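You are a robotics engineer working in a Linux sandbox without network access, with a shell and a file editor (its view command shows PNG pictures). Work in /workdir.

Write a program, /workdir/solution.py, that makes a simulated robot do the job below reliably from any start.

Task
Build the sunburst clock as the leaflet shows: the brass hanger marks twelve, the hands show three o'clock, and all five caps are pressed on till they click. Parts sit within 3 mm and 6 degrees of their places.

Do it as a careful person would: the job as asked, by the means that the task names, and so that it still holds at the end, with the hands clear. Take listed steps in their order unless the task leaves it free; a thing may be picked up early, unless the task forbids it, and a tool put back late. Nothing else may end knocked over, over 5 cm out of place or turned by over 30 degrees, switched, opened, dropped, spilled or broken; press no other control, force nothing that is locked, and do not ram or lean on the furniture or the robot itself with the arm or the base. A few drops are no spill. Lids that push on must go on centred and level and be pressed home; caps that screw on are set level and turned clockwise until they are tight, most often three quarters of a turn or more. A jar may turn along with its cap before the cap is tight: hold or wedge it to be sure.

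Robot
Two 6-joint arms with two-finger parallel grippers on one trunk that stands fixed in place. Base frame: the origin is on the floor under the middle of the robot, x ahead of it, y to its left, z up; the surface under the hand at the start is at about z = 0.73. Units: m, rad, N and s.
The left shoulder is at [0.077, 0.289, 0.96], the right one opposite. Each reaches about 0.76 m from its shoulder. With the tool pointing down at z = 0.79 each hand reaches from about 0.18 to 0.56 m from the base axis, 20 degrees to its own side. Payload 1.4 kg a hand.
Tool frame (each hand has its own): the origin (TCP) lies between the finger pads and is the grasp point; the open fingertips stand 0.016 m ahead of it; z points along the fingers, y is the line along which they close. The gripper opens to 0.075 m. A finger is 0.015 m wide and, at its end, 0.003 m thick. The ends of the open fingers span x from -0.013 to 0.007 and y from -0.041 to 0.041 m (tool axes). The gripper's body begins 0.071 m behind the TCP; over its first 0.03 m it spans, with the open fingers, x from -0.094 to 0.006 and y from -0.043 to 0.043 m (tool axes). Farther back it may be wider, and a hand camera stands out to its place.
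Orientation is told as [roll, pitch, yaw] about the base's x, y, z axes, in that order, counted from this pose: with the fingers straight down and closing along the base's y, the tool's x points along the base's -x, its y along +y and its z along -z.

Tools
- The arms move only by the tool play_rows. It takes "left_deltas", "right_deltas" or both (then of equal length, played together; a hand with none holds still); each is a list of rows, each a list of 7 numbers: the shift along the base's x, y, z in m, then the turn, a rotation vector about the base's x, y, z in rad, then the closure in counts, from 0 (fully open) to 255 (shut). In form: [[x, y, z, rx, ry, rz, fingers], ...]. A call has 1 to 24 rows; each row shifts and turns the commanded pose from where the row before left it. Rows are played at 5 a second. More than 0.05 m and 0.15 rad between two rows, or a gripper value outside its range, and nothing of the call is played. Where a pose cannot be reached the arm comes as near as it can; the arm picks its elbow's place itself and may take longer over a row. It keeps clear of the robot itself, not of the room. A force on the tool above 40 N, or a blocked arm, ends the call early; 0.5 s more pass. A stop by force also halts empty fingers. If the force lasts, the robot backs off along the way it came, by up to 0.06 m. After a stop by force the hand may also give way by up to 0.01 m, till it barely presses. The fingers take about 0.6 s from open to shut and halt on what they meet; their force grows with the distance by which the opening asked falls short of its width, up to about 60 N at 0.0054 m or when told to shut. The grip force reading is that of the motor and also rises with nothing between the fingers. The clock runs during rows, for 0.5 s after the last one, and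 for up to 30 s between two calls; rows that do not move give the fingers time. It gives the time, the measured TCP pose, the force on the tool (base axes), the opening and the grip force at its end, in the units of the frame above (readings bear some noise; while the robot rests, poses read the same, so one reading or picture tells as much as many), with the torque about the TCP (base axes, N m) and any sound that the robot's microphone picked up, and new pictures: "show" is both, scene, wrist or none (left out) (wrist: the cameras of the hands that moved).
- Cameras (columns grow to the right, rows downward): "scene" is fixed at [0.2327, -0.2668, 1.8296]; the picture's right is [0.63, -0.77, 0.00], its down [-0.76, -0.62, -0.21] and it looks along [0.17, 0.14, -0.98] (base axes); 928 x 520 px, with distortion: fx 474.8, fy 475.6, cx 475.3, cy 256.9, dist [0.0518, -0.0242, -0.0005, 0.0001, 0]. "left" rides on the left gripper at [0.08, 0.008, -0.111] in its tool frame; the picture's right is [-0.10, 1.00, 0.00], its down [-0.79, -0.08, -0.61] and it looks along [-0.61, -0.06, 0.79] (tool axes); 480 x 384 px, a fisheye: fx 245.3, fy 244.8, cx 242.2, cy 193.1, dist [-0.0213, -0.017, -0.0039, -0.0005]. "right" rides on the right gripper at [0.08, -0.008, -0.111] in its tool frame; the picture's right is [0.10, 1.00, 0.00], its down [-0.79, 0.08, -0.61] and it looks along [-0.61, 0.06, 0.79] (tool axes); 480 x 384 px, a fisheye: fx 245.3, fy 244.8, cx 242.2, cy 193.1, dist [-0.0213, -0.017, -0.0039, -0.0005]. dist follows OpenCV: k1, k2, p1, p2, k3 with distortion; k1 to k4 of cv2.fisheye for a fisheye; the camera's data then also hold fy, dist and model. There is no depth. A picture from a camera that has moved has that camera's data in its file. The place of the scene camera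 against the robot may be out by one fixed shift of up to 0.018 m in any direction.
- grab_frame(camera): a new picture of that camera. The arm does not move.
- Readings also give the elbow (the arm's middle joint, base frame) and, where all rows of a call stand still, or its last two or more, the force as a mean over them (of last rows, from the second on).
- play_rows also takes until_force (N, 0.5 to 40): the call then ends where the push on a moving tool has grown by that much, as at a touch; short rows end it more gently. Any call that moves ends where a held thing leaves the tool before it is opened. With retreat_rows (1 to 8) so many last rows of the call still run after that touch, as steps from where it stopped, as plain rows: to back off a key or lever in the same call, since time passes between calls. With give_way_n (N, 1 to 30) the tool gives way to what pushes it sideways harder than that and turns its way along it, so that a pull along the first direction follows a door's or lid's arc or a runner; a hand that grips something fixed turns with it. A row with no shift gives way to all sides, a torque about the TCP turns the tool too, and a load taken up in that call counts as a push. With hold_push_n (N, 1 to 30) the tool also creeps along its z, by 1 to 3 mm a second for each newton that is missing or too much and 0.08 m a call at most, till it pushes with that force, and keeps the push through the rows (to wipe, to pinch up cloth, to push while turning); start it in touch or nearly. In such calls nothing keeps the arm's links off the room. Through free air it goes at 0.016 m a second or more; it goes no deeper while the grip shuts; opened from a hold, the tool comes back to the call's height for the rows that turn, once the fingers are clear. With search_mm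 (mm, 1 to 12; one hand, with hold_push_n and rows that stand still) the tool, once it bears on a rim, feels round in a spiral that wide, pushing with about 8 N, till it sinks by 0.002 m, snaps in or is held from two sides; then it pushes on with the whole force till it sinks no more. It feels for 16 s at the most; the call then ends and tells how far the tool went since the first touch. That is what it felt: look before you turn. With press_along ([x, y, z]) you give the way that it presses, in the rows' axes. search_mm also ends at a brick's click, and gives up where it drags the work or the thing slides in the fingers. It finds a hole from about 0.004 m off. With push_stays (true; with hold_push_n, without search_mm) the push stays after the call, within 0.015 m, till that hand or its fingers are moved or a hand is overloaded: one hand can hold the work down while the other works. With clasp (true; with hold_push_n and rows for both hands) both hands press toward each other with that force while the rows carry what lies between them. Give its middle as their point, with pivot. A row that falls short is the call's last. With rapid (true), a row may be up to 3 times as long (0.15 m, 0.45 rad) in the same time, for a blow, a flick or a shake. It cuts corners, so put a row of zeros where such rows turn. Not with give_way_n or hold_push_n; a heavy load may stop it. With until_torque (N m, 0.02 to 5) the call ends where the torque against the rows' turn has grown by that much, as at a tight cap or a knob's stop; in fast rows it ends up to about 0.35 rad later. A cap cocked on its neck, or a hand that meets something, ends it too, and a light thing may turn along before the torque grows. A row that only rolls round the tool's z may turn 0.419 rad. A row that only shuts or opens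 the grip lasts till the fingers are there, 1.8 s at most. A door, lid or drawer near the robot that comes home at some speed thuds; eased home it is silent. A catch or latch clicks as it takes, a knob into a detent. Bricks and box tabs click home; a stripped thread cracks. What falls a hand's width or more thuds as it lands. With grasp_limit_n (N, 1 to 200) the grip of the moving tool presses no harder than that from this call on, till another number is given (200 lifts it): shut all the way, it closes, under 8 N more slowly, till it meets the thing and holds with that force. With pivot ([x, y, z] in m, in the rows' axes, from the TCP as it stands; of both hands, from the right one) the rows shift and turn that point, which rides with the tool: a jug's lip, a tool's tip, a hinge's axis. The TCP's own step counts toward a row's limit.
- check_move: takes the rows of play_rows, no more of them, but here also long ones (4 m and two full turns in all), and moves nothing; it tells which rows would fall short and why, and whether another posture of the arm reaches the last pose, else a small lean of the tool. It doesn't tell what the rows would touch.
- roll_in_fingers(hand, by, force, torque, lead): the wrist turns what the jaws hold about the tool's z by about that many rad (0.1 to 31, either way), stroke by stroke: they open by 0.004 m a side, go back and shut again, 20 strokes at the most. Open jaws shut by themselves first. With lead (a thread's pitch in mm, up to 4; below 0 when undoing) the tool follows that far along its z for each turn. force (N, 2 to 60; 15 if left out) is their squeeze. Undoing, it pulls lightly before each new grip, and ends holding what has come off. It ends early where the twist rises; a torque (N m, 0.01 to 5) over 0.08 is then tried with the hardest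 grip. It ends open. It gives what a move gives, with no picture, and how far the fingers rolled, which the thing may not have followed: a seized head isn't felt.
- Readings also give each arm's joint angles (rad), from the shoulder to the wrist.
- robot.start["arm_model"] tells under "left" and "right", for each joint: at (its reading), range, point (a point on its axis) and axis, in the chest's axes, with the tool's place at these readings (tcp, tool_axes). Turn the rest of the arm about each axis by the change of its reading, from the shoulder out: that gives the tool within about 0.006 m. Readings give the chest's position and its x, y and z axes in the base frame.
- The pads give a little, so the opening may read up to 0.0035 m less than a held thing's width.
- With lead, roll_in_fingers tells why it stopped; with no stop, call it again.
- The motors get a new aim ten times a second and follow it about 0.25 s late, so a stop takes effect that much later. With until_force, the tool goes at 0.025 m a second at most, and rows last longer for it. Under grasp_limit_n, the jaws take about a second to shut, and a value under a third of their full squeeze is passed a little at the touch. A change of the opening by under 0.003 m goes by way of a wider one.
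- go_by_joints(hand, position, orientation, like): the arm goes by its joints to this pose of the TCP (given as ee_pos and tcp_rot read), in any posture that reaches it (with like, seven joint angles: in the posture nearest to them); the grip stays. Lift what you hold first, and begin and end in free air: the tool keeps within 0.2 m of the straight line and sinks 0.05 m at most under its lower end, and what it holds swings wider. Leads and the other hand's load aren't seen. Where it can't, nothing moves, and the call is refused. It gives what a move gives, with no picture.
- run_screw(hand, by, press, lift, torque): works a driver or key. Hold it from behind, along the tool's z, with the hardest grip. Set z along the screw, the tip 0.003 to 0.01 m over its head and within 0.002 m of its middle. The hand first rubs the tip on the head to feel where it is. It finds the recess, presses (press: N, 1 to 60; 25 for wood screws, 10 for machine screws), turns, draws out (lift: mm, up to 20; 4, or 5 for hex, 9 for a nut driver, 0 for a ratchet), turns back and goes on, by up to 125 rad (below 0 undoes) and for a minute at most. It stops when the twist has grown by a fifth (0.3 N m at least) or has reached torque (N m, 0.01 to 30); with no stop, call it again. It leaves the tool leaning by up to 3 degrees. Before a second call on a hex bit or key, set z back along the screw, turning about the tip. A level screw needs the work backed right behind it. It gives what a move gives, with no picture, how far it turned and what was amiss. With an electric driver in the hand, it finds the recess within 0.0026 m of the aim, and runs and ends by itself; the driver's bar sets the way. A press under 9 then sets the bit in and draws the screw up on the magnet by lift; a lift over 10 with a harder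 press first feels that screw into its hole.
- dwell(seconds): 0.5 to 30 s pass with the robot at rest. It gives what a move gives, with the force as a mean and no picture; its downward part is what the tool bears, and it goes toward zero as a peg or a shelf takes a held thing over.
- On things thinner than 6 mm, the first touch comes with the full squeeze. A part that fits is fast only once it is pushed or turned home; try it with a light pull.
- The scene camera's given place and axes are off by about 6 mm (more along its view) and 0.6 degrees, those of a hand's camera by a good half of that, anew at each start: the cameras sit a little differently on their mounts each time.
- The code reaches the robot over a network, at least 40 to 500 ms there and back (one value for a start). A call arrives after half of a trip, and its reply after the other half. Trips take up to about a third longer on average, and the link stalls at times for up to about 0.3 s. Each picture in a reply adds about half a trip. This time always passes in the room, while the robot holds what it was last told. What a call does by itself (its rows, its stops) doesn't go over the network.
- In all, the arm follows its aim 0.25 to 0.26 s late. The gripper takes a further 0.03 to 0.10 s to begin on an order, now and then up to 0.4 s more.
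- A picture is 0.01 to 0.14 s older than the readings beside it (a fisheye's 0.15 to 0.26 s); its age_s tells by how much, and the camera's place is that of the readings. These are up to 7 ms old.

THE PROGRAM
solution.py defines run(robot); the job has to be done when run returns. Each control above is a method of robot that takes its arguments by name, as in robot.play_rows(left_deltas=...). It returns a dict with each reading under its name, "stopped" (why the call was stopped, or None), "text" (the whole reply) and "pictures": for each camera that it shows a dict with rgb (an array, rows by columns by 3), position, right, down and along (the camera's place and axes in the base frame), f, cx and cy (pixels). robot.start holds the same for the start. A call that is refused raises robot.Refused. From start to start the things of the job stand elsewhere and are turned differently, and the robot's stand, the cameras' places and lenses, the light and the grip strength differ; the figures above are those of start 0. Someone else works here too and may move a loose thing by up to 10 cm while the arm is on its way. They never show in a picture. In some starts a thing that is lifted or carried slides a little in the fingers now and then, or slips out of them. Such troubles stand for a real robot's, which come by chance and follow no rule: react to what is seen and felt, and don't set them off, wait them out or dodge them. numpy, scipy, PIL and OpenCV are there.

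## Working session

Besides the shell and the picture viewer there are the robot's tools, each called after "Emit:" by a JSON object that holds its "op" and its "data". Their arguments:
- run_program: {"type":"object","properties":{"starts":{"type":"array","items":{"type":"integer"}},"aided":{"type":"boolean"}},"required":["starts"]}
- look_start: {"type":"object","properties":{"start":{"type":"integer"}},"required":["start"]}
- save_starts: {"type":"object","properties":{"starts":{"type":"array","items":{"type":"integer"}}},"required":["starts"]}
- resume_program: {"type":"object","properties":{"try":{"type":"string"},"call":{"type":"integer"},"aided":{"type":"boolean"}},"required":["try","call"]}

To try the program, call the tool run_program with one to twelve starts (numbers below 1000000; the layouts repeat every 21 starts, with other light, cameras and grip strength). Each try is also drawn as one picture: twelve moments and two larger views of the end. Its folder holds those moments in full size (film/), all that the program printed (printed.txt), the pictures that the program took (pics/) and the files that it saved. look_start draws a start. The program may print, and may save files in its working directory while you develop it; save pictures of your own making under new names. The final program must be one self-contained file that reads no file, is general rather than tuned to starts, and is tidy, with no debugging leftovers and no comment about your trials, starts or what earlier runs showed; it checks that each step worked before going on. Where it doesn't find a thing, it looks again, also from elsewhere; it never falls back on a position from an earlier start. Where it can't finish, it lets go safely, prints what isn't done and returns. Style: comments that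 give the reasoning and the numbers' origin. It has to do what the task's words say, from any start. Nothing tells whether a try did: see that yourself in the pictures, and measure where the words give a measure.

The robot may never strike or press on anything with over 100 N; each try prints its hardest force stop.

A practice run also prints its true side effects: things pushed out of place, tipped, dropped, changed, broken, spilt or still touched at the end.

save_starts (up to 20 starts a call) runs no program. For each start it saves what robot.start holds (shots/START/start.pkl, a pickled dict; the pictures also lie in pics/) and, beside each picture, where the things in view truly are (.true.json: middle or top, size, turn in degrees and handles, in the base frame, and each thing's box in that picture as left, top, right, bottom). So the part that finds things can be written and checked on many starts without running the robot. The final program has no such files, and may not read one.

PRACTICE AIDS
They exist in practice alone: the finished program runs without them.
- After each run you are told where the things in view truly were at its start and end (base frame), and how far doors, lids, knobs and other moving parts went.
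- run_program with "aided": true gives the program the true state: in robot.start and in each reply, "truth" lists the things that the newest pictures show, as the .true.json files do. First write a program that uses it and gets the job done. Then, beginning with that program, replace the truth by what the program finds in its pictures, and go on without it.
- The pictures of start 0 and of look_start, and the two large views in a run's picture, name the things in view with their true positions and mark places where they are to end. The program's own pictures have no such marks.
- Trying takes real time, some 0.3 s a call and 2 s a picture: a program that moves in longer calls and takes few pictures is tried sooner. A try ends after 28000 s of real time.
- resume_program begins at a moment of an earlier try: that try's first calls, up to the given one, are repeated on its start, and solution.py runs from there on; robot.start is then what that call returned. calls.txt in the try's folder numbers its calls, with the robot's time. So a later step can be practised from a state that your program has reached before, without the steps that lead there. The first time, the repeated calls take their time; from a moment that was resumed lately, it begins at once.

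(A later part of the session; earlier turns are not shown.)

```bash
cd /workdir && cat src/80_job.py | head -420
```

```text
# ---------------------------------------------------------------- the job

# Places to look from, about each shoulder: azimuth towards the other arm, radius, height over the table, lean, roll, tilt.
SURVEY = {"right": [(22, 0.36, 0.19, 12, 0, 0), (25, 0.40, 0.17, 12, 60, 0), (42, 0.44, 0.17, 15, 80, 0), (40, 0.27, 0.17, 0, 25, 0),
                    (5, 0.24, 0.17, -5, 0, 0), (-30, 0.24, 0.17, -5, 0, 0), (-62, 0.26, 0.17, 0, -25, 0), (-62, 0.45, 0.17, 15, -70, 0),
                    (-42, 0.49, 0.16, 22, -60, 0), (-20, 0.50, 0.15, 25, -50, 0), (-12, 0.50, 0.15, 25, 50, 0),
                    (8, 0.50, 0.15, 25, 60, 0), (25, 0.44, 0.13, 10, -50, 15)],
          "left": [(40, 0.38, 0.19, 15, 0, 0), (50, 0.42, 0.17, 15, 45, 0), (52, 0.46, 0.15, 20, -30, -12), (30, 0.50, 0.15, 25, -50, 0),
                   (18, 0.50, 0.15, 25, 55, 0), (-5, 0.47, 0.17, 20, 55, 0), (-5, 0.27, 0.17, 0, 0, 0), (30, 0.24, 0.17, -5, 0, 0)]}
PARKED = (-35, 0.28, 0.2, 0, 0, 0)

# A part's place on the clock; `pin` is how far its pin or the arbor reaches above its underside there.
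Goal = namedtuple("Goal", "name pose pin")


def leaflet_steps(clock):
    """The kinds in the leaflet's order, each with its places."""
    def on_pins(hours, seat, top):
        return [Goal(f"at {hour or 12}", clock @ hour_frame(hour) @ shift(PIN_CIRCLE, 0, seat), top - seat) for hour in hours]

    def on_arbor(hour, seat):
        return [Goal("on the arbor", clock @ hour_frame(hour) @ shift(z=seat * MM), ARBOR_TOP - seat * MM)]

    return [(PADAUK, on_pins((0, 3, 6, 9), FLOOR, TALL_PIN)), (MAPLE, on_pins((1, 4, 7, 10), FLOOR, SHORT_PIN)),
            (WALNUT, on_pins((2, 5, 8, 11), FLOOR, SHORT_PIN)), (CAP, on_pins((0, 3, 6, 9), DIAL, TALL_PIN)),
            (ROSETTE, on_arbor(0, 34)), (HOUR_HAND, on_arbor(3, 44)), (MINUTE_HAND, on_arbor(0, 53)), (CAP, on_arbor(0, 62))]


def has_reached(part, goal):
    """A wedge's turn on its pin is set right by its neighbours; a hand's is not."""
    step = difference(part.pose, goal.pose)
    if part.kind is CAP:
        return part.snapped and norm(step[:2]) < 10 * MM
    return norm(step[:3]) < 2.8 * MM and (part.kind.is_round or abs(step[5]) < (4 if part.kind in HANDS else 9) * DEG)


def about_shoulder(arm, azimuth, radius, height, lean, roll, tilt):
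    inward = DEG if arm.side == "right" else -DEG
    return shift(*arm.chain.root[:2]) @ rz(azimuth * inward) @ shift(radius, 0, TABLE + height) \
        @ ry(-lean * DEG) @ rx(tilt * inward) @ rz(roll * inward) @ DOWN


class Load:
    """A part in the fingers: its pose in the tool's frame as it was gripped, and as it was last seen."""

    def __init__(self, part, in_hand, width, fine):
        self.part, self.kind, self.width, self.fine = part, part.kind, width, fine
        self.gripped = self.in_hand = in_hand

    def tool_for(self, pose):
        return pose @ inverse(self.in_hand)


Plan = namedtuple("Plan", "cost part arm grasp width opening fine direct")


class Builder:
    """Surveys the table and then fits part after part. The right arm fits, since the base stands before it;
    a part that it can't take in a grasp that suits the clock is first laid out afresh by either arm."""

    def __init__(self, robot):
        self.arms = [Arm(robot, "right"), Arm(robot, "left")]
        self.fitter, self.active = self.arms[0], None
        self.world = self.load = None
        self.tables = {kind: grasp_table(kind) for upright in KINDS for kind in upright.postures}
        self.last_place = np.zeros(3)

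    # ------------------------------------------------------------ looking

    def survey(self):
        """Calibrates each arm on the board and the base, and maps the table from the same pictures."""
        board, views = None, []
        for arm in self.arms:
            arm.regain_command()
        for arm, other in (self.arms, self.arms[::-1]):
            other.follow(np.linspace(other.q, other.joints(about_shoulder(other, *PARKED)), 30), speed=0.2)
            own = []
            for place in SURVEY[arm.side]:
                arm.follow(np.linspace(arm.q, arm.chain.joints(about_shoulder(arm, *place)), 30), speed=0.2)
                own.append(arm.photograph())
            calibration = arm.calibration
            calibration.learn_mount(own)
            board = rough_calibration(calibration, own, board)
            self.world = self.world or World(board)
            for _ in range(2):
                calibration.covariance = calibration.basis @ calibration.basis.T
                fits = [calibration.learn(view, self.world.landmarks, board, [(self.world.landmarks, board)]) for view in own]
            trace("calibrated", arm.side, calibration.errors[3:9] / DEG, np.array([fit.support if fit else 0 for fit in fits]))  #DBG
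            arm.white = self.world.white(own)
            for view in own:
                view.white = arm.white
            views += own
            self.active = arm
        self.world.learn_surroundings(views)
        self.world.search(views, 0.35)

    def look(self, arm, resting_at=None):
        """Takes a picture, places the arm by the board and the base in it, and measures how the load sits in the fingers."""
        view, world, load = arm.photograph(), self.world, self.load
        held = [(load.kind.shape, arm.pose @ load.in_hand)] if load else []
        fit = arm.calibration.learn(view, world.landmarks, world.board, world.blockers(arm.pose[:3, 3]) + held)
        before = arm.pose  #DBG
        arm.correction = view.pose @ inverse(arm.calibration.tool(view.q) @ arm.calibration.mount)
        trace("    look", fit and round(fit.support, 2), fit and fit.count, difference(arm.correction @ before, before) * SC)  #DBG
        known = len(world.parts)
        world.forget_moved(view, held)
        if resting_at is not None:
            load.gripped = inverse(arm.pose) @ shift(z=resting_at - (arm.pose @ load.gripped)[2, 3]) @ arm.pose @ load.gripped
        if load:
            self.measure_load(arm, view)
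        elif len(world.parts) < known:
            world.search([view], 0.55)
        return view

    def measure_load(self, arm, view):
        load, tool = self.load, arm.pose
        axes = np.kron(np.eye(2), tool[:3, :3])

        def fit_from(in_hand, scale, height=np.inf):
            # The pads fix a part across their faces far better than along them.
            prior = axes @ spread(np.array([1.5, 0.7, 1]) * MM * scale, np.array([1.2, 2.5, 1.5]) * DEG * scale) @ axes.T
            prior -= np.outer(prior[2], prior[2]) / (prior[2, 2] + height ** 2)
            return fit_edges(view, load.kind.shape, tool @ in_hand, prior, self.world.blockers(tool[:3, 3]))

        # A part's size in the picture tells its distance to 2 mm only; its height is known better from where it lay.
        fits = [fit_from(load.gripped, 1, 0.1 * MM)]
        if fits[0].support < 0.6:
            # The part has slid, swung between the pads, or turned until its sides lie on them.
            upward = inverse(load.gripped)[:3, :3].T[:, 2]
            turns = [(0, 0, 0)] + [(0, a, 0) for a in (-20, -10, 10, 20)] + [upward * a for a in (-36, -24, -12, 12, 24, 36)]
            starts = [load.in_hand]
            starts += [TIP @ nudge(np.eye(4), np.r_[0, 0, 0, turn] * DEG) @ inverse(TIP) @ load.gripped for turn in turns]
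            fits += [fit_from(start, 2) for start in starts]
        fit = max(fits, key=lambda fit: fit.support + 0.06 * (fit is fits[0]))
        trace("    load", fits[0].support, fit.support, fit.count, difference(inverse(tool) @ fit.pose, load.gripped) * SC)  #DBG
        snap(view, "load", [(load.kind.shape, fit.pose, ()), (self.world.landmarks, self.world.board, self.world.blockers(tool[:3, 3]) + [(load.kind.shape, fit.pose)])], fit.pose[:3, 3])  #DBG
        if fit.support > 0.35:
            load.in_hand = inverse(tool) @ fit.pose
            if fit is not fits[0]:
                load.gripped = load.in_hand

    def find(self, kind):
        """Looks for a missing part, first from where its last place is best seen."""
        places = [(arm, about_shoulder(arm, *place)) for arm in self.arms for place in SURVEY[arm.side]]

        def remoteness(item):
            camera = item[1] @ item[0].calibration.mount
            return norm(hit_level(camera[:3, 3], camera[:3, 2] - 0.4 * camera[:3, 1], BOARD_TOP) - self.last_place)

        places.sort(key=remoteness)
        views = []
        for arm, place in places[:3] + sorted(places[3:], key=lambda item: item[0] is not places[2][0]):
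            self.travel(arm, place)
            views.append(self.look(arm))
            self.world.search(views[-1:], 0.55)
            if self.loose(kind):
                return
        self.world.search(views, 0.35)
        if not self.loose(kind):
            raise Trouble(f"no loose {kind.name} is to be seen")

    def loose(self, kind):
        return [part for part in self.world.parts if part.kind.upright is kind and not part.fitted]

    # ------------------------------------------------------------ going from place to place

    def travel(self, arm, target):
        """Up, across and down, no higher than needed: a part that slips then has no long way to fall."""
        if self.active is not arm:
            self.park(self.active)
            self.active = arm
        arm.regain_command()
        arm.forget_place()
        obstacles, start = Obstacles(self.world.heights()), arm.pose
        carried = apply(self.load.in_hand, self.load.kind.tops[::4] * (1, 1, 0)) if self.load else TIP[None, :3, 3]
        for z in TABLE + np.arange(0.03, 0.25, 0.008):
            ends = np.array([arm.raised(start, z), arm.raised(target, z)])
            poses = arm.calibration.tool(np.linspace(*arm.joints(ends), 60))
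            swing = arm.joints(shift(z=np.linspace(*ends[:, 2, 3], 60) - poses[:, 2, 3]) @ poses)
            swing[:, 2] = np.maximum(swing[:, 2], 0.1)
            poses = arm.calibration.tool(swing)
            points = apply(poses, carried)
            # In motion the arm may hang 1 cm below its path.
            if min(obstacles.room(poses, arm.width, obstacles.far).min(), (points[..., 2] - obstacles.far[cells(points)]).min()) > 0.011:
                break
        paths = [arm.line(start, ends[0]), swing, arm.line(ends[1], target)]
        arm.follow(*[path for path in paths if abs(path[-1] - path[0]).max() > 0.003], speed=0.13 if self.load else 0.18)

    def park(self, arm):
        self.travel(arm, about_shoulder(arm, *PARKED))

    def rise(self, arm, by):
        arm.move(arm.raised(arm.pose, arm.pose[2, 3] + by))

    # ------------------------------------------------------------ choosing

    def fit_costs(self, kind, goals, in_hand, width, obstacles):
        """For each way of holding a part, the costs of its goals, and of each pose that looks the same there.
        A wedge may be let go up to 9 mm above its seat."""
        return np.stack([place_costs(self.fitter, shift(z=9 * MM * (kind in WEDGES)) @ turned(kind, goal.pose), in_hand, width,
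                                     obstacles, goal.pin + 6 * MM, 1.5) for goal in goals], 1)

    def grasp_values(self, kind, goals):
        """What remains to be paid after each grasp of a kind, if the part goes on at once."""
        table = self.tables[kind]
        values = np.where(table.fine, 0.0, np.inf)
        if kind is kind.upright and goals:
            obstacles = Obstacles(self.world.heights([part for part in self.world.parts if not part.fitted]))
            values[table.fine] = self.fit_costs(kind, goals, inverse(table.pose[table.fine]), table.width[table.fine], obstacles).min((1, 2))
        return values

    def plan(self, part, goals, without=(), pose=None):
        """The cheapest way to take a part: straight to a goal, or to lay it out afresh, which costs 4 more."""
        table, obstacles = self.tables[part.kind], Obstacles(self.world.heights([part, *without]))
        values, plans = self.grasp_values(part.kind, goals), []
        upright, pose = part.kind is part.kind.upright, part.pose if pose is None else pose
        for arm in self.arms:
            if norm(part.middle[:2] - arm.chain.root[:2]) > 0.8:
                continue
            costs, openings = pick_costs(arm, turned(part.kind, pose), table, obstacles)
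            grasps = turned(part.kind, np.eye(4)) @ table.pose[:, None]
            for other, grasp in part.tried:
                step = difference(grasps, grasp)
                costs += 1.5 * (other is arm) * np.exp(-norm(step[..., 3:]) / 0.25)
            onward = values + (0 if upright else 4) if goals and (arm is self.fitter or not upright) else np.inf + values
            aside = (4 if upright else 8) + 3 * part.moves
            costs += np.minimum(onward, aside)[:, None] + 0.3 * (arm is not self.active)
            n, k = np.unravel_index(costs.argmin(), costs.shape)
            plans.append(Plan(costs[n, k], part, arm, grasps[n, k], table.width[n], openings[n, k], table.fine[n],
                              upright and onward[n] < aside))
        return min(plans, key=lambda plan: plan.cost, default=Plan(np.inf, part, *[None] * 6))

    def advance(self, kind, goals):
        """One move towards fitting a part of a kind; a goal that is reached leaves the list."""
        if not self.loose(kind):
            self.find(kind)
        for part, (n, goal) in product(self.loose(kind), enumerate(goals)):
            if has_reached(part, goal):
                trace("DONE", kind.name, goal.name, difference(part.pose, goal.pose) * SC)  #DBG
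                part.fitted = True
                return goals.pop(n)
        plans = [self.plan(part, goals) for part in self.loose(kind)]
        plan = min(plans, key=lambda plan: plan.cost + 6 * max(0, 0.5 - plan.part.quality))
        if np.isinf(plan.cost):
            return self.set_free(max(self.loose(kind), key=lambda part: part.quality - 0.3 * part.moves), goals)
        if self.pick(plan):
            if not (plan.direct and self.fit(goals)):
                self.lay_out(plan.arm, goals)

    def set_free(self, part, goals):
        """A part that no grasp fits is either hemmed in by a neighbour, which is moved, or out of reach and is drawn nearer."""
        for other in self.world.parts:
            if other is not part and not other.fitted and norm(other.middle - part.middle) < 0.11 \
                    and np.isfinite(self.plan(part, goals, [other]).cost):
                plan = self.plan(other, [])
                if np.isfinite(plan.cost):
                    return self.pick(plan) and self.lay_out(plan.arm, [])
        self.drag(part, goals)

    # ------------------------------------------------------------ handling

    def confirm(self, arm, part):
        """Looks at a part from just above it. True if it lies as it was thought to."""
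        view = self.look(arm)
        seen = self.world.relocate(part, view)
        step = difference(seen.pose, part.pose)
        trace("   seen", seen.kind.name, seen.quality, step * SC)  #DBG
        snap(view, "seen", [(seen.kind.shape, seen.pose, ())], part.middle)  #DBG
        self.last_place = part.middle
        if seen.quality < 0.42 or part not in self.world.parts:
            self.world.parts = [other for other in self.world.parts if other is not part]
            self.world.search([view], 0.55)
            return False
        same = seen.kind is part.kind and norm(seen.middle - part.middle) < 6 * MM and norm(step[3:]) < 7 * DEG
        part.kind, part.pose, part.quality = seen.kind, seen.pose, seen.quality
        return same

    def pick(self, plan):
        arm, part = plan.arm, plan.part
        trace("PICK", part.kind.name, part.middle * 1e3, arm.side, "cost", plan.cost, "direct" * int(plan.direct), "fine" * int(plan.fine), "lean", 180 - slope(plan.grasp) / DEG, "turn", wrap(np.arctan2(plan.grasp[0, 1], plan.grasp[1, 1]), np.pi) / DEG, "w", plan.width * 1e3, plan.opening * 1e3)  #DBG
        part.tried.append((arm, plan.grasp))
        above = shift(z=part.kind.height + 8 * MM - (plan.grasp @ TIP)[2, 3])
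        self.travel(arm, above @ part.pose @ plan.grasp)
        arm.open(plan.opening)
        if not self.confirm(arm, part):
            part.tried.pop()
            return False
        target = part.pose @ plan.grasp
        arm.settle(shift(z=-5 * MM) @ above @ target, 1.5 * MM, 10 * MM, 2)
        arm.move(target, 0.04)
        if not arm.settle(target, 1.5 * MM, 1.2 * MM) and (norm(arm.miss(target)) > 5 * MM or arm.miss(target)[2] < -2 * MM):
            raise Trouble(f"the fingers didn't get down beside the {part.kind.name}")
        arm.grip(40 if part.kind is CAP else 20)
        arm.snapped = False
        in_hand = inverse(arm.pose) @ part.pose
        in_hand[1, 3] = inverse(plan.grasp)[1, 3]
        trace("   gripped", arm.width * 1e3, arm.miss(target) * 1e3)  #DBG
        if arm.width < 0.5 * plan.width:
            raise Trouble(f"the fingers missed the {part.kind.name}")
        if part.kind in HANDS:
            paint(self.world.fixed, prism(circle(13 * MM, 12), -BLOCK, 0), part.pose)
        self.world.parts.remove(part)
        self.load = Load(part, in_hand, plan.width, plan.fine)
        self.rise(arm, 18 * MM)
        self.look(arm)
        if arm.width < 0.4 * plan.width:
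            raise Trouble(f"the {part.kind.name} was left behind")
        return True

    def release(self, arm, kind, pose):
        """Lets go of the load, which is then taken to lie at a pose."""
        part, width = self.load.part, max(self.load.width, arm.width + 2 * MM)
        arm.move(arm.pose)
        arm.open(width + 8 * MM)
        part.kind, part.pose, part.snapped, part.tried, self.load = kind, pose, arm.snapped, [], None
        self.world.parts.append(part)
        self.rise(arm, 28 * MM)
        return part

    def lay_out(self, arm, goals):
        """Puts the load down on a free, level spot from which the next grasp is easy; a cap is turned towards upright."""
        load, world = self.load, self.world
        kind, rest, result = load.kind, np.eye(4), np.eye(4)
        if load.fine and kind is not kind.upright:
            # Tipped by 70 degrees a cap falls the rest of a quarter turn by itself.
            rest = tipped(load.in_hand)
            corners = apply(rest, kind.corners)
            rest = shift(*-corners[:, :2].mean(0), -corners[:, 2].min()) @ rest
            crown = rest[:3, :3] @ kind.crown
            kind, result = CAP if crown[2] > 0.7 else LYING_CAP, rz(np.arctan2(crown[1], crown[0]))
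        heights = world.heights()
        uneven = (heights > world.ground) | ~world.in_play | (world.base_distance < 0.13) | (abs(world.board_depth) < CELL)
        room = cv2.distanceTransform((~uneven).astype(np.uint8), cv2.DIST_L2, 3) * CELL
        spots = np.dstack([MAP, world.ground])[::10, ::10][room[::10, ::10] > 0.02]
        spots = spots[np.all([abs(norm(spots[:, :2] - one.chain.root[:2]) - 0.42) < 0.16 for one in (arm, self.fitter)], 0)]
        frames = shift(*spots.T)[:, None] @ rz(np.arange(0, 360, 30) * DEG)
        lying = frames @ result @ shift(*-kind.middle)
        spare = room[cells(apply(lying, kind.tops[::6]))].min(-1)
        costs = np.where(spare > 5 * MM, 0.02 / (spare + 1e-6), np.inf) + 2 * norm(spots - arm.pose[:3, 3])[:, None] \
            + 0.5 * (spots[:, 2:] < BOARD_TOP)
        poses, obstacles, ok = frames @ rest @ shift(*-load.kind.middle), Obstacles(heights), np.isfinite(costs)
        costs[ok] += place_costs(arm, poses[ok], load.in_hand[None], load.width, obstacles, 20 * MM, 0.3)[0]
        table, values = self.tables[kind], self.grasp_values(kind, goals)
        onward, ok = np.full(costs.shape, 10.0), np.isfinite(costs)
        useful = np.isfinite(values)
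        picks = place_costs(self.fitter, lying[ok], inverse(table.pose[useful]), table.width[useful] + 6 * MM, obstacles, 15 * MM, 1.5)
        onward[ok] = (picks + (table.cost + values)[useful, None]).min(0, initial=10)
        costs += onward.min(1, keepdims=True) if kind.is_round else onward
        if not np.isfinite(costs.min(initial=np.inf)):
            raise Trouble(f"there is no room to put down the {kind.name}")
        best = np.unravel_index(costs.argmin(), costs.shape)
        trace("LAY", kind.name, spots[best[0]] * 1e3, "cost", costs[best], "onward", onward[best], "spare", spare[best] * 1e3)  #DBG
        self.travel(arm, load.tool_for(shift(z=20 * MM) @ poses[best]))
        self.look(arm)
        arm.move(load.tool_for(poses[best]), 0.04)
        arm.settle(load.tool_for(poses[best]), 5 * MM, 1.5 * MM, 2)
        lying = shift(*-arm.miss(load.tool_for(poses[best]))[:2]) @ lying[best]
        part = self.release(arm, kind, lying)
        part.moves += kind is load.kind
        self.last_place = part.middle

    def plan_touch(self, part, point, way):
        """The cost, the arm and the tool's pose for drawing the shut fingertips along a way from a point on a part."""
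        obstacles, best = Obstacles(self.world.heights([part])), (np.inf,)
        for arm in self.arms:
            tools, costs = touch_poses(arm, point)
            for ends in (shift(z=2 * MM) @ tools, shift(*way[:2], 2 * MM) @ tools):
                costs = costs + effort(arm, ends, 10 * MM) + np.where(obstacles.room(ends, 0.0) > 0, 0, np.inf)
            best = min(best, (costs.min(), arm, tools[costs.argmin()]), key=lambda option: option[0])
        return best

    def drag(self, part, goals):
        """Draws a part by its top to where it can be gripped. The pads hold better on it than it does on the table."""
        heights = cv2.dilate(self.world.heights([part]), disc(2 * MM))
        underside = apply(part.pose, part.kind.tops[::3] * (1, 1, 0))
        nearest = min(self.arms, key=lambda arm: norm(arm.chain.root[:2] - part.middle[:2]))
        inward = unit(nearest.chain.root[:2] - part.middle[:2])
        options = []
        for direction in at_height(circle(1, 16), 0):
            steps = np.arange(1, 14) * 5 * MM
            points = underside + steps[:, None, None] * direction
            # It may slide on over a step that it already rests on, but not up a new one.
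            free = np.cumprod((heights[cells(points)] < np.maximum(points[..., 2], heights[cells(underside)].max()) + MM).all(1)) > 0
            if free[1] and direction[:2] @ inward > -0.1:
                way = steps[free][-1] * direction
                options.append((min(self.plan(part, goals, pose=shift(*way) @ part.pose).cost, 20) - 30 * way[:2] @ inward, way))
        for _, way in sorted(options, key=lambda option: option[0]):
            for nearer in (3 * MM, 10 * MM, 17 * MM):
                point = apply(part.pose, np.r_[part.kind.middle + nearer * inward @ part.pose[:2, :2], part.kind.height])
                cost, *how = self.plan_touch(part, point, way)
                if np.isfinite(cost):
                    trace("DRAG", part.kind.name, part.middle * 1e3, way * 1e3, nearer, cost)  #DBG
                    return self.draw(*how, part, way)
        part.moves += 1
        raise Trouble(f"the {part.kind.name} is out of reach")

    def draw(self, arm, tool, part, way):
        on_part = inverse(part.pose) @ tool
        self.travel(arm, shift(z=12 * MM) @ tool)
        arm.grip(20)
        if not self.confirm(arm, part):
            return
        tool = part.pose @ on_part
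        arm.settle(shift(z=5 * MM) @ tool, 1.5 * MM, 3 * MM, 2)
        arm.move(tool, 0.03)
        # With 7 N the pads don't slip; wood slides on the table at about two thirds of the load.
        pull = 7 * (0.6 * unit(way) - (0, 0, 1))
        arm.move(arm.pose, force=pull * (0, 0, 1))
        start = arm.pose
        arm.move(start, force=pull * (0.5, 0.5, 1))
        arm.move(shift(*way) @ start, 0.03, pull)
        trace("   dragged", (arm.pose - start)[:3, 3] * 1e3)  #DBG
        part.pose = shift(*(arm.pose - start)[:2, 3]) @ part.pose
        arm.move(arm.pose)
        self.rise(arm, 25 * MM)
        self.confirm(arm, part)

    # ------------------------------------------------------------ fitting
```

```bash
cd /workdir && sed -n '420,600p' src/80_job.py
```

```text
    # ------------------------------------------------------------ fitting

    def offset(self, pose):
        """The load's shift and turn from a pose, in that pose's axes."""
        return difference(inverse(pose) @ self.fitter.pose @ self.load.in_hand, np.eye(4))

    def hover(self, pose):
        """Brings the load to a pose by eye; a hole is only 0.55 mm wider than its pin all round."""
        for _ in range(3):
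            self.fitter.settle(self.load.tool_for(pose), 0.5 * MM, 0.9 * MM)
            self.look(self.fitter)
            if norm(self.offset(pose)[:2]) < 0.7 * MM:
                break
        trace("   hover", self.offset(pose) * SC)  #DBG

    def fit(self, goals):
        """Sets the load on its pin and lets go. False if it is held in a way that suits no goal, or won't go on."""
        arm, load, world = self.fitter, self.load, self.world
        costs = self.fit_costs(load.kind, goals, load.in_hand[None], load.width, Obstacles(world.heights()))[0]
        costs += 0.15 * norm(difference(np.array([load.tool_for(turned(load.kind, goal.pose)) for goal in goals]), arm.pose)[..., 3:])
        if np.isinf(costs.min()):
            return False
        g, k = np.unravel_index(costs.argmin(), costs.shape)
        seat, pin = turned(load.kind, goals[g].pose)[k], goals[g].pin
        trace("FIT", load.kind.name, goals[g].name, costs.min())  #DBG
        self.last_place = seat[:3, 3]
        if not (self.drop_in if load.kind in (MAPLE, WALNUT) else self.thread)(seat, pin):
            self.rise(arm, 20 * MM)
            load.part.moves -= 1
            return False
        part = self.release(arm, load.kind, seat)
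        if not part.snapped:
            view = self.look(arm)
            seen = world.relocate(part, view)
            trace("   seat", seen.quality, difference(seen.pose, seat) * SC)  #DBG
            snap(view, "seat", [(part.kind.shape, seen.pose, ())], part.middle)  #DBG
            part.pose = seen.pose if seen.quality > 0.42 else seat
        return True

    def thread(self, seat, pin):
        """Tries the load on its pin, at the place seen and then round it, and takes it down to its seat."""
        arm, load = self.fitter, self.load
        self.travel(arm, load.tool_for(seat @ shift(z=pin + 6 * MM)))
        self.look(arm)
        for aside in np.vstack([np.zeros((3, 2)), circle(0.9 * MM, 5), circle(1.7 * MM, 6)]):
            aim = seat @ shift(*aside)
            self.hover(aim @ shift(z=pin + 1.8 * MM))
            arm.step(load.tool_for(aim @ shift(z=pin - 6 * MM)), in_free_air=False)
            sunk = pin - self.offset(seat)[2]
            trace("   try", aside * 1e3, "sunk", sunk * 1e3, self.offset(seat) * SC, arm.reply["right_ft_force"])  #DBG
            # A cap goes only 2.5 mm onto its pin before it has to be pressed.
            if load.kind is CAP and sunk > 1.3 * MM and self.press_home():
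                return True
            if load.kind is not CAP and sunk > 3.3 * MM:
                arm.move(load.tool_for(aim), 0.04)
                trace("   down", self.offset(seat) * SC)  #DBG
                return True
            if sunk < 1.5 * MM:
                # It stands on the pin, which tells how deep it sits in the fingers.
                self.look(arm, resting_at=seat[2, 3] + pin)
            arm.step(shift(z=max(sunk, 0) + 2.5 * MM) @ arm.pose, in_free_air=False)
        return False

    def press_home(self):
        """A cap snaps on at 8 to 15 N. From about 25 N on the wrist folds, and the board may slide."""
        arm, start = self.fitter, self.fitter.pose
        for force in (10, 15, 20):
            if not arm.snapped:
                arm.move(start, force=(0, 0, -force))
                trace("   pressed", force, arm.miss(start) * 1e3, arm.reply["right_ft_force"], arm.snapped)  #DBG
        arm.move(start if not arm.snapped else shift(z=-2 * MM) @ start)
        return arm.snapped

    def drop_in(self, seat, pin):
        """The fingers would meet the neighbours before a wedge is on its short pin. So it is let go just above the pin
        and nudged to and fro between the open fingers; if they then shut on nothing, it has dropped into place."""
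        arm, load = self.fitter, self.load
        beside = sum(np.sign(apply(inverse(seat), part.middle)[1]) for part in self.world.parts
                     if part.fitted and norm(part.pose[:3, 3] - seat[:3, 3]) < 0.05)
        clear = self.world.clock[2, 3] + DIAL + 1.5 * MM

        def above_neighbours(pose):
            return shift(z=max(0, clear - lowest_point(load.tool_for(pose), load.width))) @ pose

        # It comes down 15 mm further out, where the gap is 4 mm wider on each side, and slides in over the rim and the pin.
        entry, over_pin = seat @ shift(15 * MM, -1.5 * MM * beside), above_neighbours(seat @ shift(z=pin + 1.5 * MM))
        low = shift(z=over_pin[2, 3] - seat[2, 3] + 1.5 * MM) @ entry
        self.travel(arm, load.tool_for(shift(z=WEDGE_THICK + 6 * MM) @ entry))
        self.look(arm)
        arm.settle(load.tool_for(shift(z=WEDGE_THICK + 3 * MM) @ entry), 1.5 * MM, 2.5 * MM, 2)
        arm.move(load.tool_for(low), 0.03)
        arm.settle(load.tool_for(low), 3 * MM, 1.2 * MM, 2)
        trace("   slot", self.offset(low) * SC, self.offset(seat)[2] * 1e3)  #DBG
        if self.offset(seat)[2] > WEDGE_THICK - MM:
            return False
        arm.move(load.tool_for(shift(z=MM) @ over_pin), 0.02)
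        self.look(arm)
        # Beside the hole the pin holds the wedge up, with its point on the floor.
        perched = seat @ shift(z=pin) @ ry(-np.arcsin(pin / (PIN_CIRCLE - WEDGE_TIP)))
        for outward in np.array([0, 0, -0.8, 0.8, 0, -1.4, 1.4]) * MM:
            self.hover(shift(*outward * seat[:3, 0]) @ over_pin)
            arm.open(arm.width + 4.5 * MM)
            cage = shift(z=clear - lowest_point(arm.pose, arm.width)) @ arm.pose
            for across in np.array([1, -1, 0]) * (-beside or 1):
                arm.move(shift(*3.5 * MM * across * seat[:3, 1]) @ cage, 0.015)
                trace("      cage", (inverse(seat) @ arm.pose - inverse(seat) @ cage)[:3, 3] * 1e3)  #DBG
            arm.settle(cage, 2 * MM, 0.9 * MM, 2)
            arm.grip(15)
            trace("   drop", outward * 1e3, "width", arm.width * 1e3, arm.miss(cage) * 1e3)  #DBG
            if arm.width < 0.5 * load.width:
                return True
            across = load.in_hand[1, 3]
            load.gripped = load.in_hand = inverse(arm.pose) @ shift(*outward * seat[:3, 0]) @ perched
            load.gripped[1, 3] = across
            self.look(arm)
            trace("   perched", self.offset(seat) * SC)  #DBG
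            over_pin = above_neighbours(shift(z=1.5 * MM) @ perched)
        return False

    # ------------------------------------------------------------ all of it

    def recover(self):
        """After trouble: puts down what is still held, gets clear and looks round."""
        arm, load = self.active, self.load
        if load and arm.width > 0.4 * load.width:
            with suppress(Trouble):
                if arm.snapped:
                    self.release(arm, CAP, arm.pose @ load.in_hand)
                else:
                    self.rise(arm, 20 * MM)
                    self.lay_out(arm, [])
        if self.load and arm.width > 0.4 * load.width:
            corners = apply(arm.pose @ load.in_hand, load.kind.tops * (1, 1, 0))
            with suppress(Trouble):
                arm.move(shift(z=-(corners[:, 2] - self.world.heights()[cells(corners)]).min().clip(0)) @ arm.pose)
        if self.load:
            self.load, self.last_place = None, arm.pose[:3, 3]
        with suppress(Trouble):
            arm.open(max(arm.width + 10 * MM, 30 * MM))
        with suppress(Trouble):
            self.rise(arm, 35 * MM)
        arm.regain_command()
        self.world.search([self.look(arm)], 0.55)

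    def build(self):
        self.survey()
        steps = leaflet_steps(self.world.clock)
        self.world.seats = [(kind, goal.pose) for kind, goals in steps for goal in goals]
        for kind, goals in steps:
            for _ in range(8 * len(goals) + 8):
                if not goals:
                    break
                try:
                    self.advance(kind, goals)
                except Trouble as trouble:
                    print(trouble)
                    trace("TROUBLE", trouble)  #DBG
                    self.recover()
            if goals:
                break
        with suppress(Trouble):
            self.park(self.active)
        for kind, goals in steps:
            for goal in goals:
                print("Not done:", kind.name, goal.name)


def run(robot):
    Builder(robot).build()
```

```bash
cd /workdir && cat src/60_arm.py src/70_grasps.py
```

```text
# ---------------------------------------------------------------- moving an arm

FULL_WIDTH = 75 * MM
TIP = shift(MM, 0, FINGER_TIP)  # the middle of the fingertips in the tool's frame


class Trouble(Exception):
    """A step didn't work; the job goes on from a fresh look."""


class Arm:
    """One arm. Poses are true ones, as far as the calibration knows them; `q` are joint angles as read."""

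    # A joint only starts once its command leads it by this much, so every move is commanded that much further.
    STICTION = np.array([0.25, 0.8, 0.5, 0.35, 0.3, 0.4]) * DEG
    # Half the play between each motor, where the angle is read, and its link.
    BACKLASH = np.array([0.165, 0.03, 0.02, 0.04, 0.06, 0.03]) * DEG
    STIFFNESS = np.array([75, 75, 70, 12, 9, 9])  # N m / rad, from pressing on the board

    def __init__(self, robot, side):
        self.robot, self.side = robot, side
        self.chain = Chain(robot.start, side)
        self.q, self.snapped = None, False
        self.take(robot.start)
        picture = robot.start["pictures"][side]
        camera = shift(*picture["position"])
        camera[:3, :3] = Rotation.from_matrix(np.c_[picture["right"], picture["down"], picture["along"]]).as_matrix()
        self.calibration = Calibration(self.chain, inverse(self.reading) @ camera)
        self.command, self.strain, self.closure, self.white = None, np.zeros(6), 0, 1
        self.forget_place()

    def forget_place(self):
        self.correction = np.eye(4)  # what the last picture adds to the calibration near this place
        self.leads = np.outer((-1, 1), self.STICTION)  # backwards and forwards; they change with the posture

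    def take(self, reply):
        roll, pitch, yaw = reply[self.side + "_tcp_rot"]
        self.reading = shift(*reply[self.side + "_ee_pos"]) @ rz(yaw) @ ry(pitch) @ rx(roll) @ DOWN
        motors = self.chain.joints(self.reading)
        self.q = motors if self.q is None else np.clip(self.q, motors - self.BACKLASH, motors + self.BACKLASH)
        self.width = reply[self.side + "_width"]
        self.reply = reply
        # A cap snaps as it goes home and pops as it comes off.
        sounds = str(reply.get("heard"))
        home, off = max(sounds.rfind("snap"), sounds.rfind("click")), sounds.rfind("pop")
        self.snapped = self.snapped if home == off else home > off

    @property
    def pose(self):
        return self.correction @ self.calibration.tool(self.q)

    def joints(self, T):
        return self.calibration.joints(inverse(self.correction) @ T)

    def play(self, rows, **options):
        """Plays steps of the commanded pose with the present closure."""
        # A row may be 0.05 m and 0.15 rad long at most.
        pieces = (np.maximum(norm(rows[:, :3]) / 0.049, norm(rows[:, 3:]) / 0.149) + 1).astype(int)
        # The robot keeps four decimals of a row; what is rounded off goes into the next one, or the command would drift.
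        rows = np.diff(np.cumsum(np.repeat(rows / pieces[:, None], pieces, 0), 0).round(4), axis=0, prepend=0)
        rows = np.c_[rows, np.full(len(rows), self.closure)]
        for first in range(0, len(rows), 24):
            self.take(self.robot.play_rows(**{self.side + "_deltas": rows[first:first + 24].tolist()}, **options))
            if self.reply["stopped"] or "out of reach" in self.reply["text"]:
                self.command, self.strain = None, np.zeros(6)
                raise Trouble(f"the {self.side} arm stopped: {self.reply['stopped'] or 'out of reach'}")
            for row in rows[first:first + 24] if self.command is not None else ():
                self.command = nudge(self.command, row[:6])

    def regain_command(self):
        """After a stop the commanded pose is unknown; a move by joints to where the tool is sets it anew."""
        if self.command is None:
            self.command = self.reading
            turn = Rotation.from_matrix((self.reading @ inverse(DOWN))[:3, :3]).as_euler("xyz")
            with suppress(self.robot.Refused):
                self.take(self.robot.go_by_joints(hand=self.side, position=self.reading[:3, 3].tolist(), orientation=turn.tolist(),
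                                                  like=list(self.reply[self.side + "_joint angles"])))

    def commands_along(self, path, speed):
        """Joint commands that carry the joints along a dense path, easing in and out, with the lead that stiction needs."""
        poses = self.chain.pose(path)
        steps = difference(poses[1:], poses[:-1])
        # A radian counts as 0.2 m, which makes the row's two limits come at about the same speed.
        length = np.r_[0, np.cumsum(np.maximum(norm(steps[:, :3]), 0.2 * norm(steps[:, 3:])) + 1e-9)]
        count = int(np.ceil(5 * length[-1] / speed)) + (2 if length[-1] > 4 * MM else 0)
        pace = np.minimum(np.minimum(np.arange(count) + 1, count - np.arange(count)), 3)
        places = length[-1] * np.cumsum(pace) / pace.sum()
        now, before = (np.stack([np.interp(at, length, joint) for joint in path.T], -1) for at in (places, places - 0.02))
        return now + self.lead(np.clip((now - before) / (0.04 * DEG), -1, 1))

    def lead(self, way):
        """How far each joint's command has to be ahead of its link to go backwards (-1), stay (0) or go forwards (1)."""
        return self.leads.mean(0) + way * ((self.leads[1] - self.leads[0]) / 2 + self.BACKLASH)

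    def send(self, commands):
        poses = np.concatenate([[self.reading if self.command is None else self.command], self.chain.pose(commands)])
        self.play(difference(poses[1:], poses[:-1]))

    def follow(self, *paths, speed=0.14):
        """Goes along joint paths, one after the other."""
        commands = np.vstack([self.commands_along(path, speed) for path in paths])
        self.send(np.vstack([commands, commands[-1]]))

    def jacobian(self, q):
        """The fingertips' shift and turn per radian, a row for each joint."""
        return difference(self.calibration.tool(q + 1e-6 * np.eye(6)) @ TIP, self.calibration.tool(q) @ TIP) * 1e6

    def line(self, start, end):
        """The joint path on which the fingertips go straight."""
        step = difference(end @ TIP, start @ TIP)
        return self.joints(np.array([nudge(start @ TIP, part * step) for part in np.linspace(0, 1, 16)]) @ inverse(TIP))

    def move(self, target, speed=0.06, force=(0, 0, 0)):
        """Goes straight to a pose. To push with a force there, each joint is commanded on by its torque over its stiffness."""
        path = self.line(self.pose, target)
        before, self.strain = self.strain, self.jacobian(path[-1])[:, :3] @ force / self.STIFFNESS
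        self.follow(path + np.linspace(before, self.strain, len(path)), speed=speed)

    def miss(self, target):
        return difference(target @ TIP, self.pose @ TIP)[:3]

    def step(self, target, in_free_air=True):
        """A move of millimetres. Each joint that moves lands about 0.1 degrees off, so as few are moved as will do,
        with a degree of turn counted like a millimetre. In free air their leads are learnt from where they land."""
        weights = np.repeat([1 / MM, 1 / DEG], 3)
        jacobian, error = self.jacobian(self.q) * weights, difference(target @ TIP, self.pose @ TIP) * weights
        chosen = np.array(list(product((0, 1), repeat=6)))[1:]
        turns = chosen * (np.linalg.pinv(jacobian.T * chosen[:, None]) @ error)
        turn = turns[np.argmin(norm(turns @ jacobian - error) ** 2 + chosen @ (0.1 * DEG * norm(jacobian)) ** 2)]
        if abs(turn).max() > 4 * DEG:
            return self.move(target, 0.04)
        way, aim, motors = np.sign(turn), self.q + turn, self.chain.joints(self.reading)
        first = motors + self.lead(way) - way * (self.BACKLASH + 0.15 * DEG)
        last = np.where(way, aim + self.lead(way), first)
        self.strain = np.zeros(6)
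        # At the end the leads are taken back, so that the joints rest in the middle of their stiction.
        self.send(np.vstack([np.linspace(first, last, 4), last, last, last - self.lead(way) + self.lead(0) + way * self.BACKLASH]))
        if in_free_air:
            stuck = abs(self.chain.joints(self.reading) - motors) < 0.05 * DEG
            short = np.where(stuck, way * np.maximum(abs(turn), 0.15 * DEG), 0.5 * (aim - self.q)).clip(-0.25 * DEG, 0.25 * DEG)
            self.leads += short * abs(way) * (0.7 + 0.3 * np.outer((-1, 1), way))
            self.leads = self.leads.clip(*(np.outer((-1, 1), self.STICTION) + limit * DEG for limit in (-0.6, 0.6)))

    def settle(self, target, across, up, tries=4):
        """Steps on till the fingertips are near enough across and in height."""
        for left in range(tries, -1, -1):
            miss = self.miss(target)
            trace("      miss", miss * 1e3)  #DBG
            if norm(miss[:2]) < across and abs(miss[2]) < up:
                return True
            if left:
                self.step(target)
        return False

    def raised(self, T, z):
        """The pose T lifted to the height z, and drawn towards the shoulder as far as the arm's reach asks."""
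        inward = np.arange(0, 0.15, 0.003)[:, None] * unit(self.chain.root[:2] - T[:2, 3])
        poses = shift(*inward.T, max(z - T[2, 3], 0)) @ T
        return poses[np.argmax(np.minimum(self.chain.margin(self.joints(poses)), 0.015))]

    def open(self, width):
        closure = round(255 * (1 - min(width / FULL_WIDTH, 1)))
        if closure != self.closure:
            self.closure = closure
            self.play(np.zeros((1, 6)))

    def grip(self, force):
        self.closure = 255
        self.play(np.zeros((2, 6)), grasp_limit_n=force)

    def photograph(self):
        view = View(self.robot.grab_frame(camera=self.side)["pictures"][self.side], self.q, self.width)
        view.mask_gripper(self.calibration.mount)
        self.calibration.predict(view)
        view.white = self.white
        return view


# ---------------------------------------------------------------- grasps

def gripper_points():
    """Points on the gripper's outside: x, y, z, the share of the opening that adds to y, and the room asked for."""
    depths = np.array([16, 12, 8, 4.4, -3, -10, -16, -23, -31, -40, -47, -54]) * MM
    front, inner, outer = (np.interp(-depths, -FINGER[:, 0], FINGER[:, k]) for k in (1, 2, 3))
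    room = np.interp(-depths, [-0.005, 0.03], [1.2 * MM, 6 * MM])
    finger = [np.c_[x, side * y, depths, np.full(12, side / 2), room] for side in (1, -1)
              for x, y in ((front, inner), (front, outer), (np.full(12, FINGER_BACK), outer), (front / 2 + 0.003, outer))]
    body = [(x, y, z, 0, 0.008) for x in np.linspace(-0.094, 0.006, 5) for y in (-0.043, 0, 0.043) for z in (-0.071, -0.11)]
    camera = [(0.083 + x, y, -0.116, 0, 0.028) for x, y in circle(0.018, 4)]
    return np.vstack(finger + [body, camera])


GRIPPER = gripper_points()


def lowest_point(tool, width):
    return apply(tool, GRIPPER[:, :3] + np.outer(width * GRIPPER[:, 3], (0, 1, 0)))[:, 2].min()


class Obstacles:
    """A map of heights, widened by 2 mm for the fingertips and by 8 mm for the rest of the gripper."""

    def __init__(self, heights):
        self.near, self.wider, self.far = (cv2.dilate(heights, disc(by * MM)) for by in (2, 4, 8))

    def room(self, tools, width, tips=None):
        """Height to spare under the gripper at each pose of the tool."""
        local = GRIPPER[:, :3] + np.multiply.outer(width, GRIPPER[:, 3])[..., None] * (0, 1, 0)
        points = apply(tools, local)
        at = cells(points)
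        below = np.where(GRIPPER[:, 2] > 0, (self.near if tips is None else tips)[at], self.far[at])
        return (points[..., 2] - below - GRIPPER[:, 4]).min(-1)


def pinch(lean, side=0.0):
    """The tool with the middle of its fingertips at the origin, closing along y and leaning towards x."""
    return rx(side) @ ry(-lean) @ DOWN @ shift(-MM, 0, -FINGER_TIP)


def tipped(in_hand):
    """A held part's orientation once the tool has gone from one end of its lean to the other, about 70 degrees."""
    leans_out = inverse(in_hand)[2, 0] < 0
    return pinch((-26 if leans_out else 45) * DEG) @ in_hand


Grasps = namedtuple("Grasps", "pose width fine cost")


def grasp_table(kind):
    """Ways to hold a part: the tool's pose in its frame, the width held, whether the part can be fitted so, a cost."""
    leans = np.array([-26, -15, -7, 0, 7, 15, 22, 28, 34, 40, 45])
    # Each way: where along the part, the fingertips' height, the turn against the part (degrees), fine, cost.
    if kind in WEDGES:
        # Maple and walnut are taken by their top 5 mm, so that the fingers stay above their neighbours on the clock.
        ways = [(-7, 5 if kind is PADAUK else 8, 0, True, 0)]
        ways += [(x, z, turn, False, abs(x + 14) / 30 + z / 10 + (turn / 35) ** 2) for x in (-4, -14, -26) for z in (3.5, 7)
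                 for turn in (0, 15, -15, 30, -30, 42, -42, 52, -52)]
    elif kind in HANDS:
        ways = [(0, 3, turn, True, abs(turn) / 40) for turn in (0, 15, -15, 30, -30)]
    elif kind is LYING_CAP:
        ways = [(0, 2.5, turn, turn == 0, abs(turn) / 20) for turn in (0, 20, -20, 70, -70, 90)]
    else:
        ways = [(0, 3.2, 0, True, 0)]
    pad = np.array([(x, 0, z) for z in np.arange(16, -11, -1.0) for x in (7, np.interp(z, FINGER[::-1, 0] / MM, FINGER[::-1, 1] / MM))]) * MM
    rows = []
    for (x, z, turn, fine, cost), flip, lean in product(ways, [0] if kind.is_round else [0, 180], leans):
        frame = shift(x * MM) @ rz((turn + flip) * DEG)
        touching = apply(pinch(lean * DEG), pad)
        lift = z * MM - touching[:, 2].min()
        touching = touching[touching[:, 2] + lift < kind.height, 0]
        # The pads, which may lean, are set with the middle of what touches at the chosen place.
        along = (touching.min() + touching.max()) / 2 * (kind in WEDGES)
        solid = apply(inverse(frame), kind.tops[kind.tops[:, 2] > z * MM])
        across = solid[abs(solid[:, 0]) < np.ptp(touching) / 2, 1]
        width = np.ptp(across) + MM
        for side in (0,) if fine and kind in WEDGES else (0, -10, 10):
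            pose = frame @ shift(-along, (across.min() + across.max()) / 2, lift + (width / 2 + 0.002) * abs(np.sin(side * DEG))) \
                @ pinch(lean * DEG, side * DEG)
            depth = kind.height - z * MM - width * abs(np.sin(side * DEG))
            if kind is kind.upright:
                suits, price = abs(lean) < 30, (lean / 30) ** 2
            else:
                suits, price = not -25 < lean < 35 and tipped(inverse(pose))[2, :3] @ kind.crown > kind.crown[2] + 0.5, 0
            if width < FULL_WIDTH - 8 * MM and depth > 2 * MM:
                rows.append((pose, width, fine and side == 0 and suits, cost + price + abs(side) / 7))
    return Grasps(*map(np.array, zip(*rows)))


def turned(kind, pose):
    """The poses at which a part looks the same."""
    return pose @ rz(np.arange(0, 360, 15) * DEG if kind.is_round else np.zeros(1))


def effort(arm, tools, rise, care=0.3):
    """A cost for reaching poses of the tool and for rising from them. It grows towards the joints' limits and the trunk,
    and, by the care that the work needs, as the elbow stretches: the tool's height then scatters more and more."""
    q = arm.joints(tools)
    margin = np.minimum(arm.chain.margin(q), arm.chain.margin(arm.joints(shift(z=rise) @ tools)))
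    # The robot keeps the camera and the gripper's body 0.18 m ahead of its middle, and the camera off the forearm.
    ends = apply(tools, np.array([(0.09, 0, -0.111), (-0.1, 0, -0.09)]))
    margin = np.minimum(margin, 5 * np.maximum(ends[..., 0] - 0.195, abs(ends[..., 1]) - 0.36).min(-1))
    margin = np.minimum(margin, 2.8 - q[..., 2] + q[..., 3])
    scatter = (0.6 / np.sin(np.clip(q[..., 2], 0.2, np.pi / 2))) ** 4
    return np.where(margin > 0.02, 0.08 / (np.maximum(margin, 0) + 0.03) + np.minimum(care * scatter, 6), np.inf)


def pick_costs(arm, poses, grasps, obstacles):
    """For each way of holding a part and each of its equal poses: the cost of picking it so, and the opening to come with."""
    tools = poses @ grasps.pose[:, None]
    cost = effort(arm, tools, 15 * MM, np.where(grasps.fine, 1.5, 0.3)[:, None]) + grasps.cost[:, None]
    ok = np.isfinite(cost)
    tools, width = tools[ok], np.broadcast_to(grasps.width[:, None], ok.shape)[ok]
    extra, opening = np.full(len(tools), np.inf), np.zeros(cost.shape)
    closes = obstacles.room(tools, width) > 0
    # A wide opening and room beside the fingers forgive more.
    for gap, tips, price in ((3.5 * MM, obstacles.near, 1.6), (3.5 * MM, obstacles.wider, 0.8), (7 * MM, obstacles.wider, 0)):
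        wide = np.minimum(width + 2 * gap, FULL_WIDTH)
        fits = closes & (obstacles.room(tools, wide, tips) > 0)
        extra[fits] = price
        opening[ok] = np.where(fits, wide, opening[ok])
    cost[ok] += extra
    return cost, opening


def place_costs(arm, poses, in_hand, width, obstacles, rise, care):
    """The cost of leaving a part at poses (second axis), for each way it is held (first axis)."""
    tools = poses @ inverse(in_hand)[:, None]
    cost = effort(arm, tools, rise, care)
    ok = np.isfinite(cost)
    width = np.broadcast_to(np.reshape(width, (-1, 1)), ok.shape)[ok]
    cost[ok] += np.where(np.minimum(obstacles.room(tools[ok], width), obstacles.room(tools[ok], width + 8 * MM)) > 0, 0, np.inf)
    return cost


def touch_poses(arm, point):
    """Poses at which the shut fingertips touch a level surface at a point, with a cost that grows with their lean."""
    lean, roll = np.array(list(product(range(0, 60, 5), range(-90, 91, 30)))).T * DEG
    outward = point[:2] - arm.chain.root[:2]
    tools = rz(np.arctan2(outward[1], outward[0])) @ ry(-lean) @ rz(roll) @ DOWN
    tips = apply(tools, GRIPPER[GRIPPER[:, 2] == GRIPPER[:, 2].max(), :3])
    lowest = np.exp(-(tips[..., 2:] - tips[..., 2:].min(1, keepdims=True)) / (0.3 * MM))
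    return shift(*(point - (tips * lowest).sum(1) / lowest.sum(1)).T) @ tools, (lean / 0.7) ** 2
```

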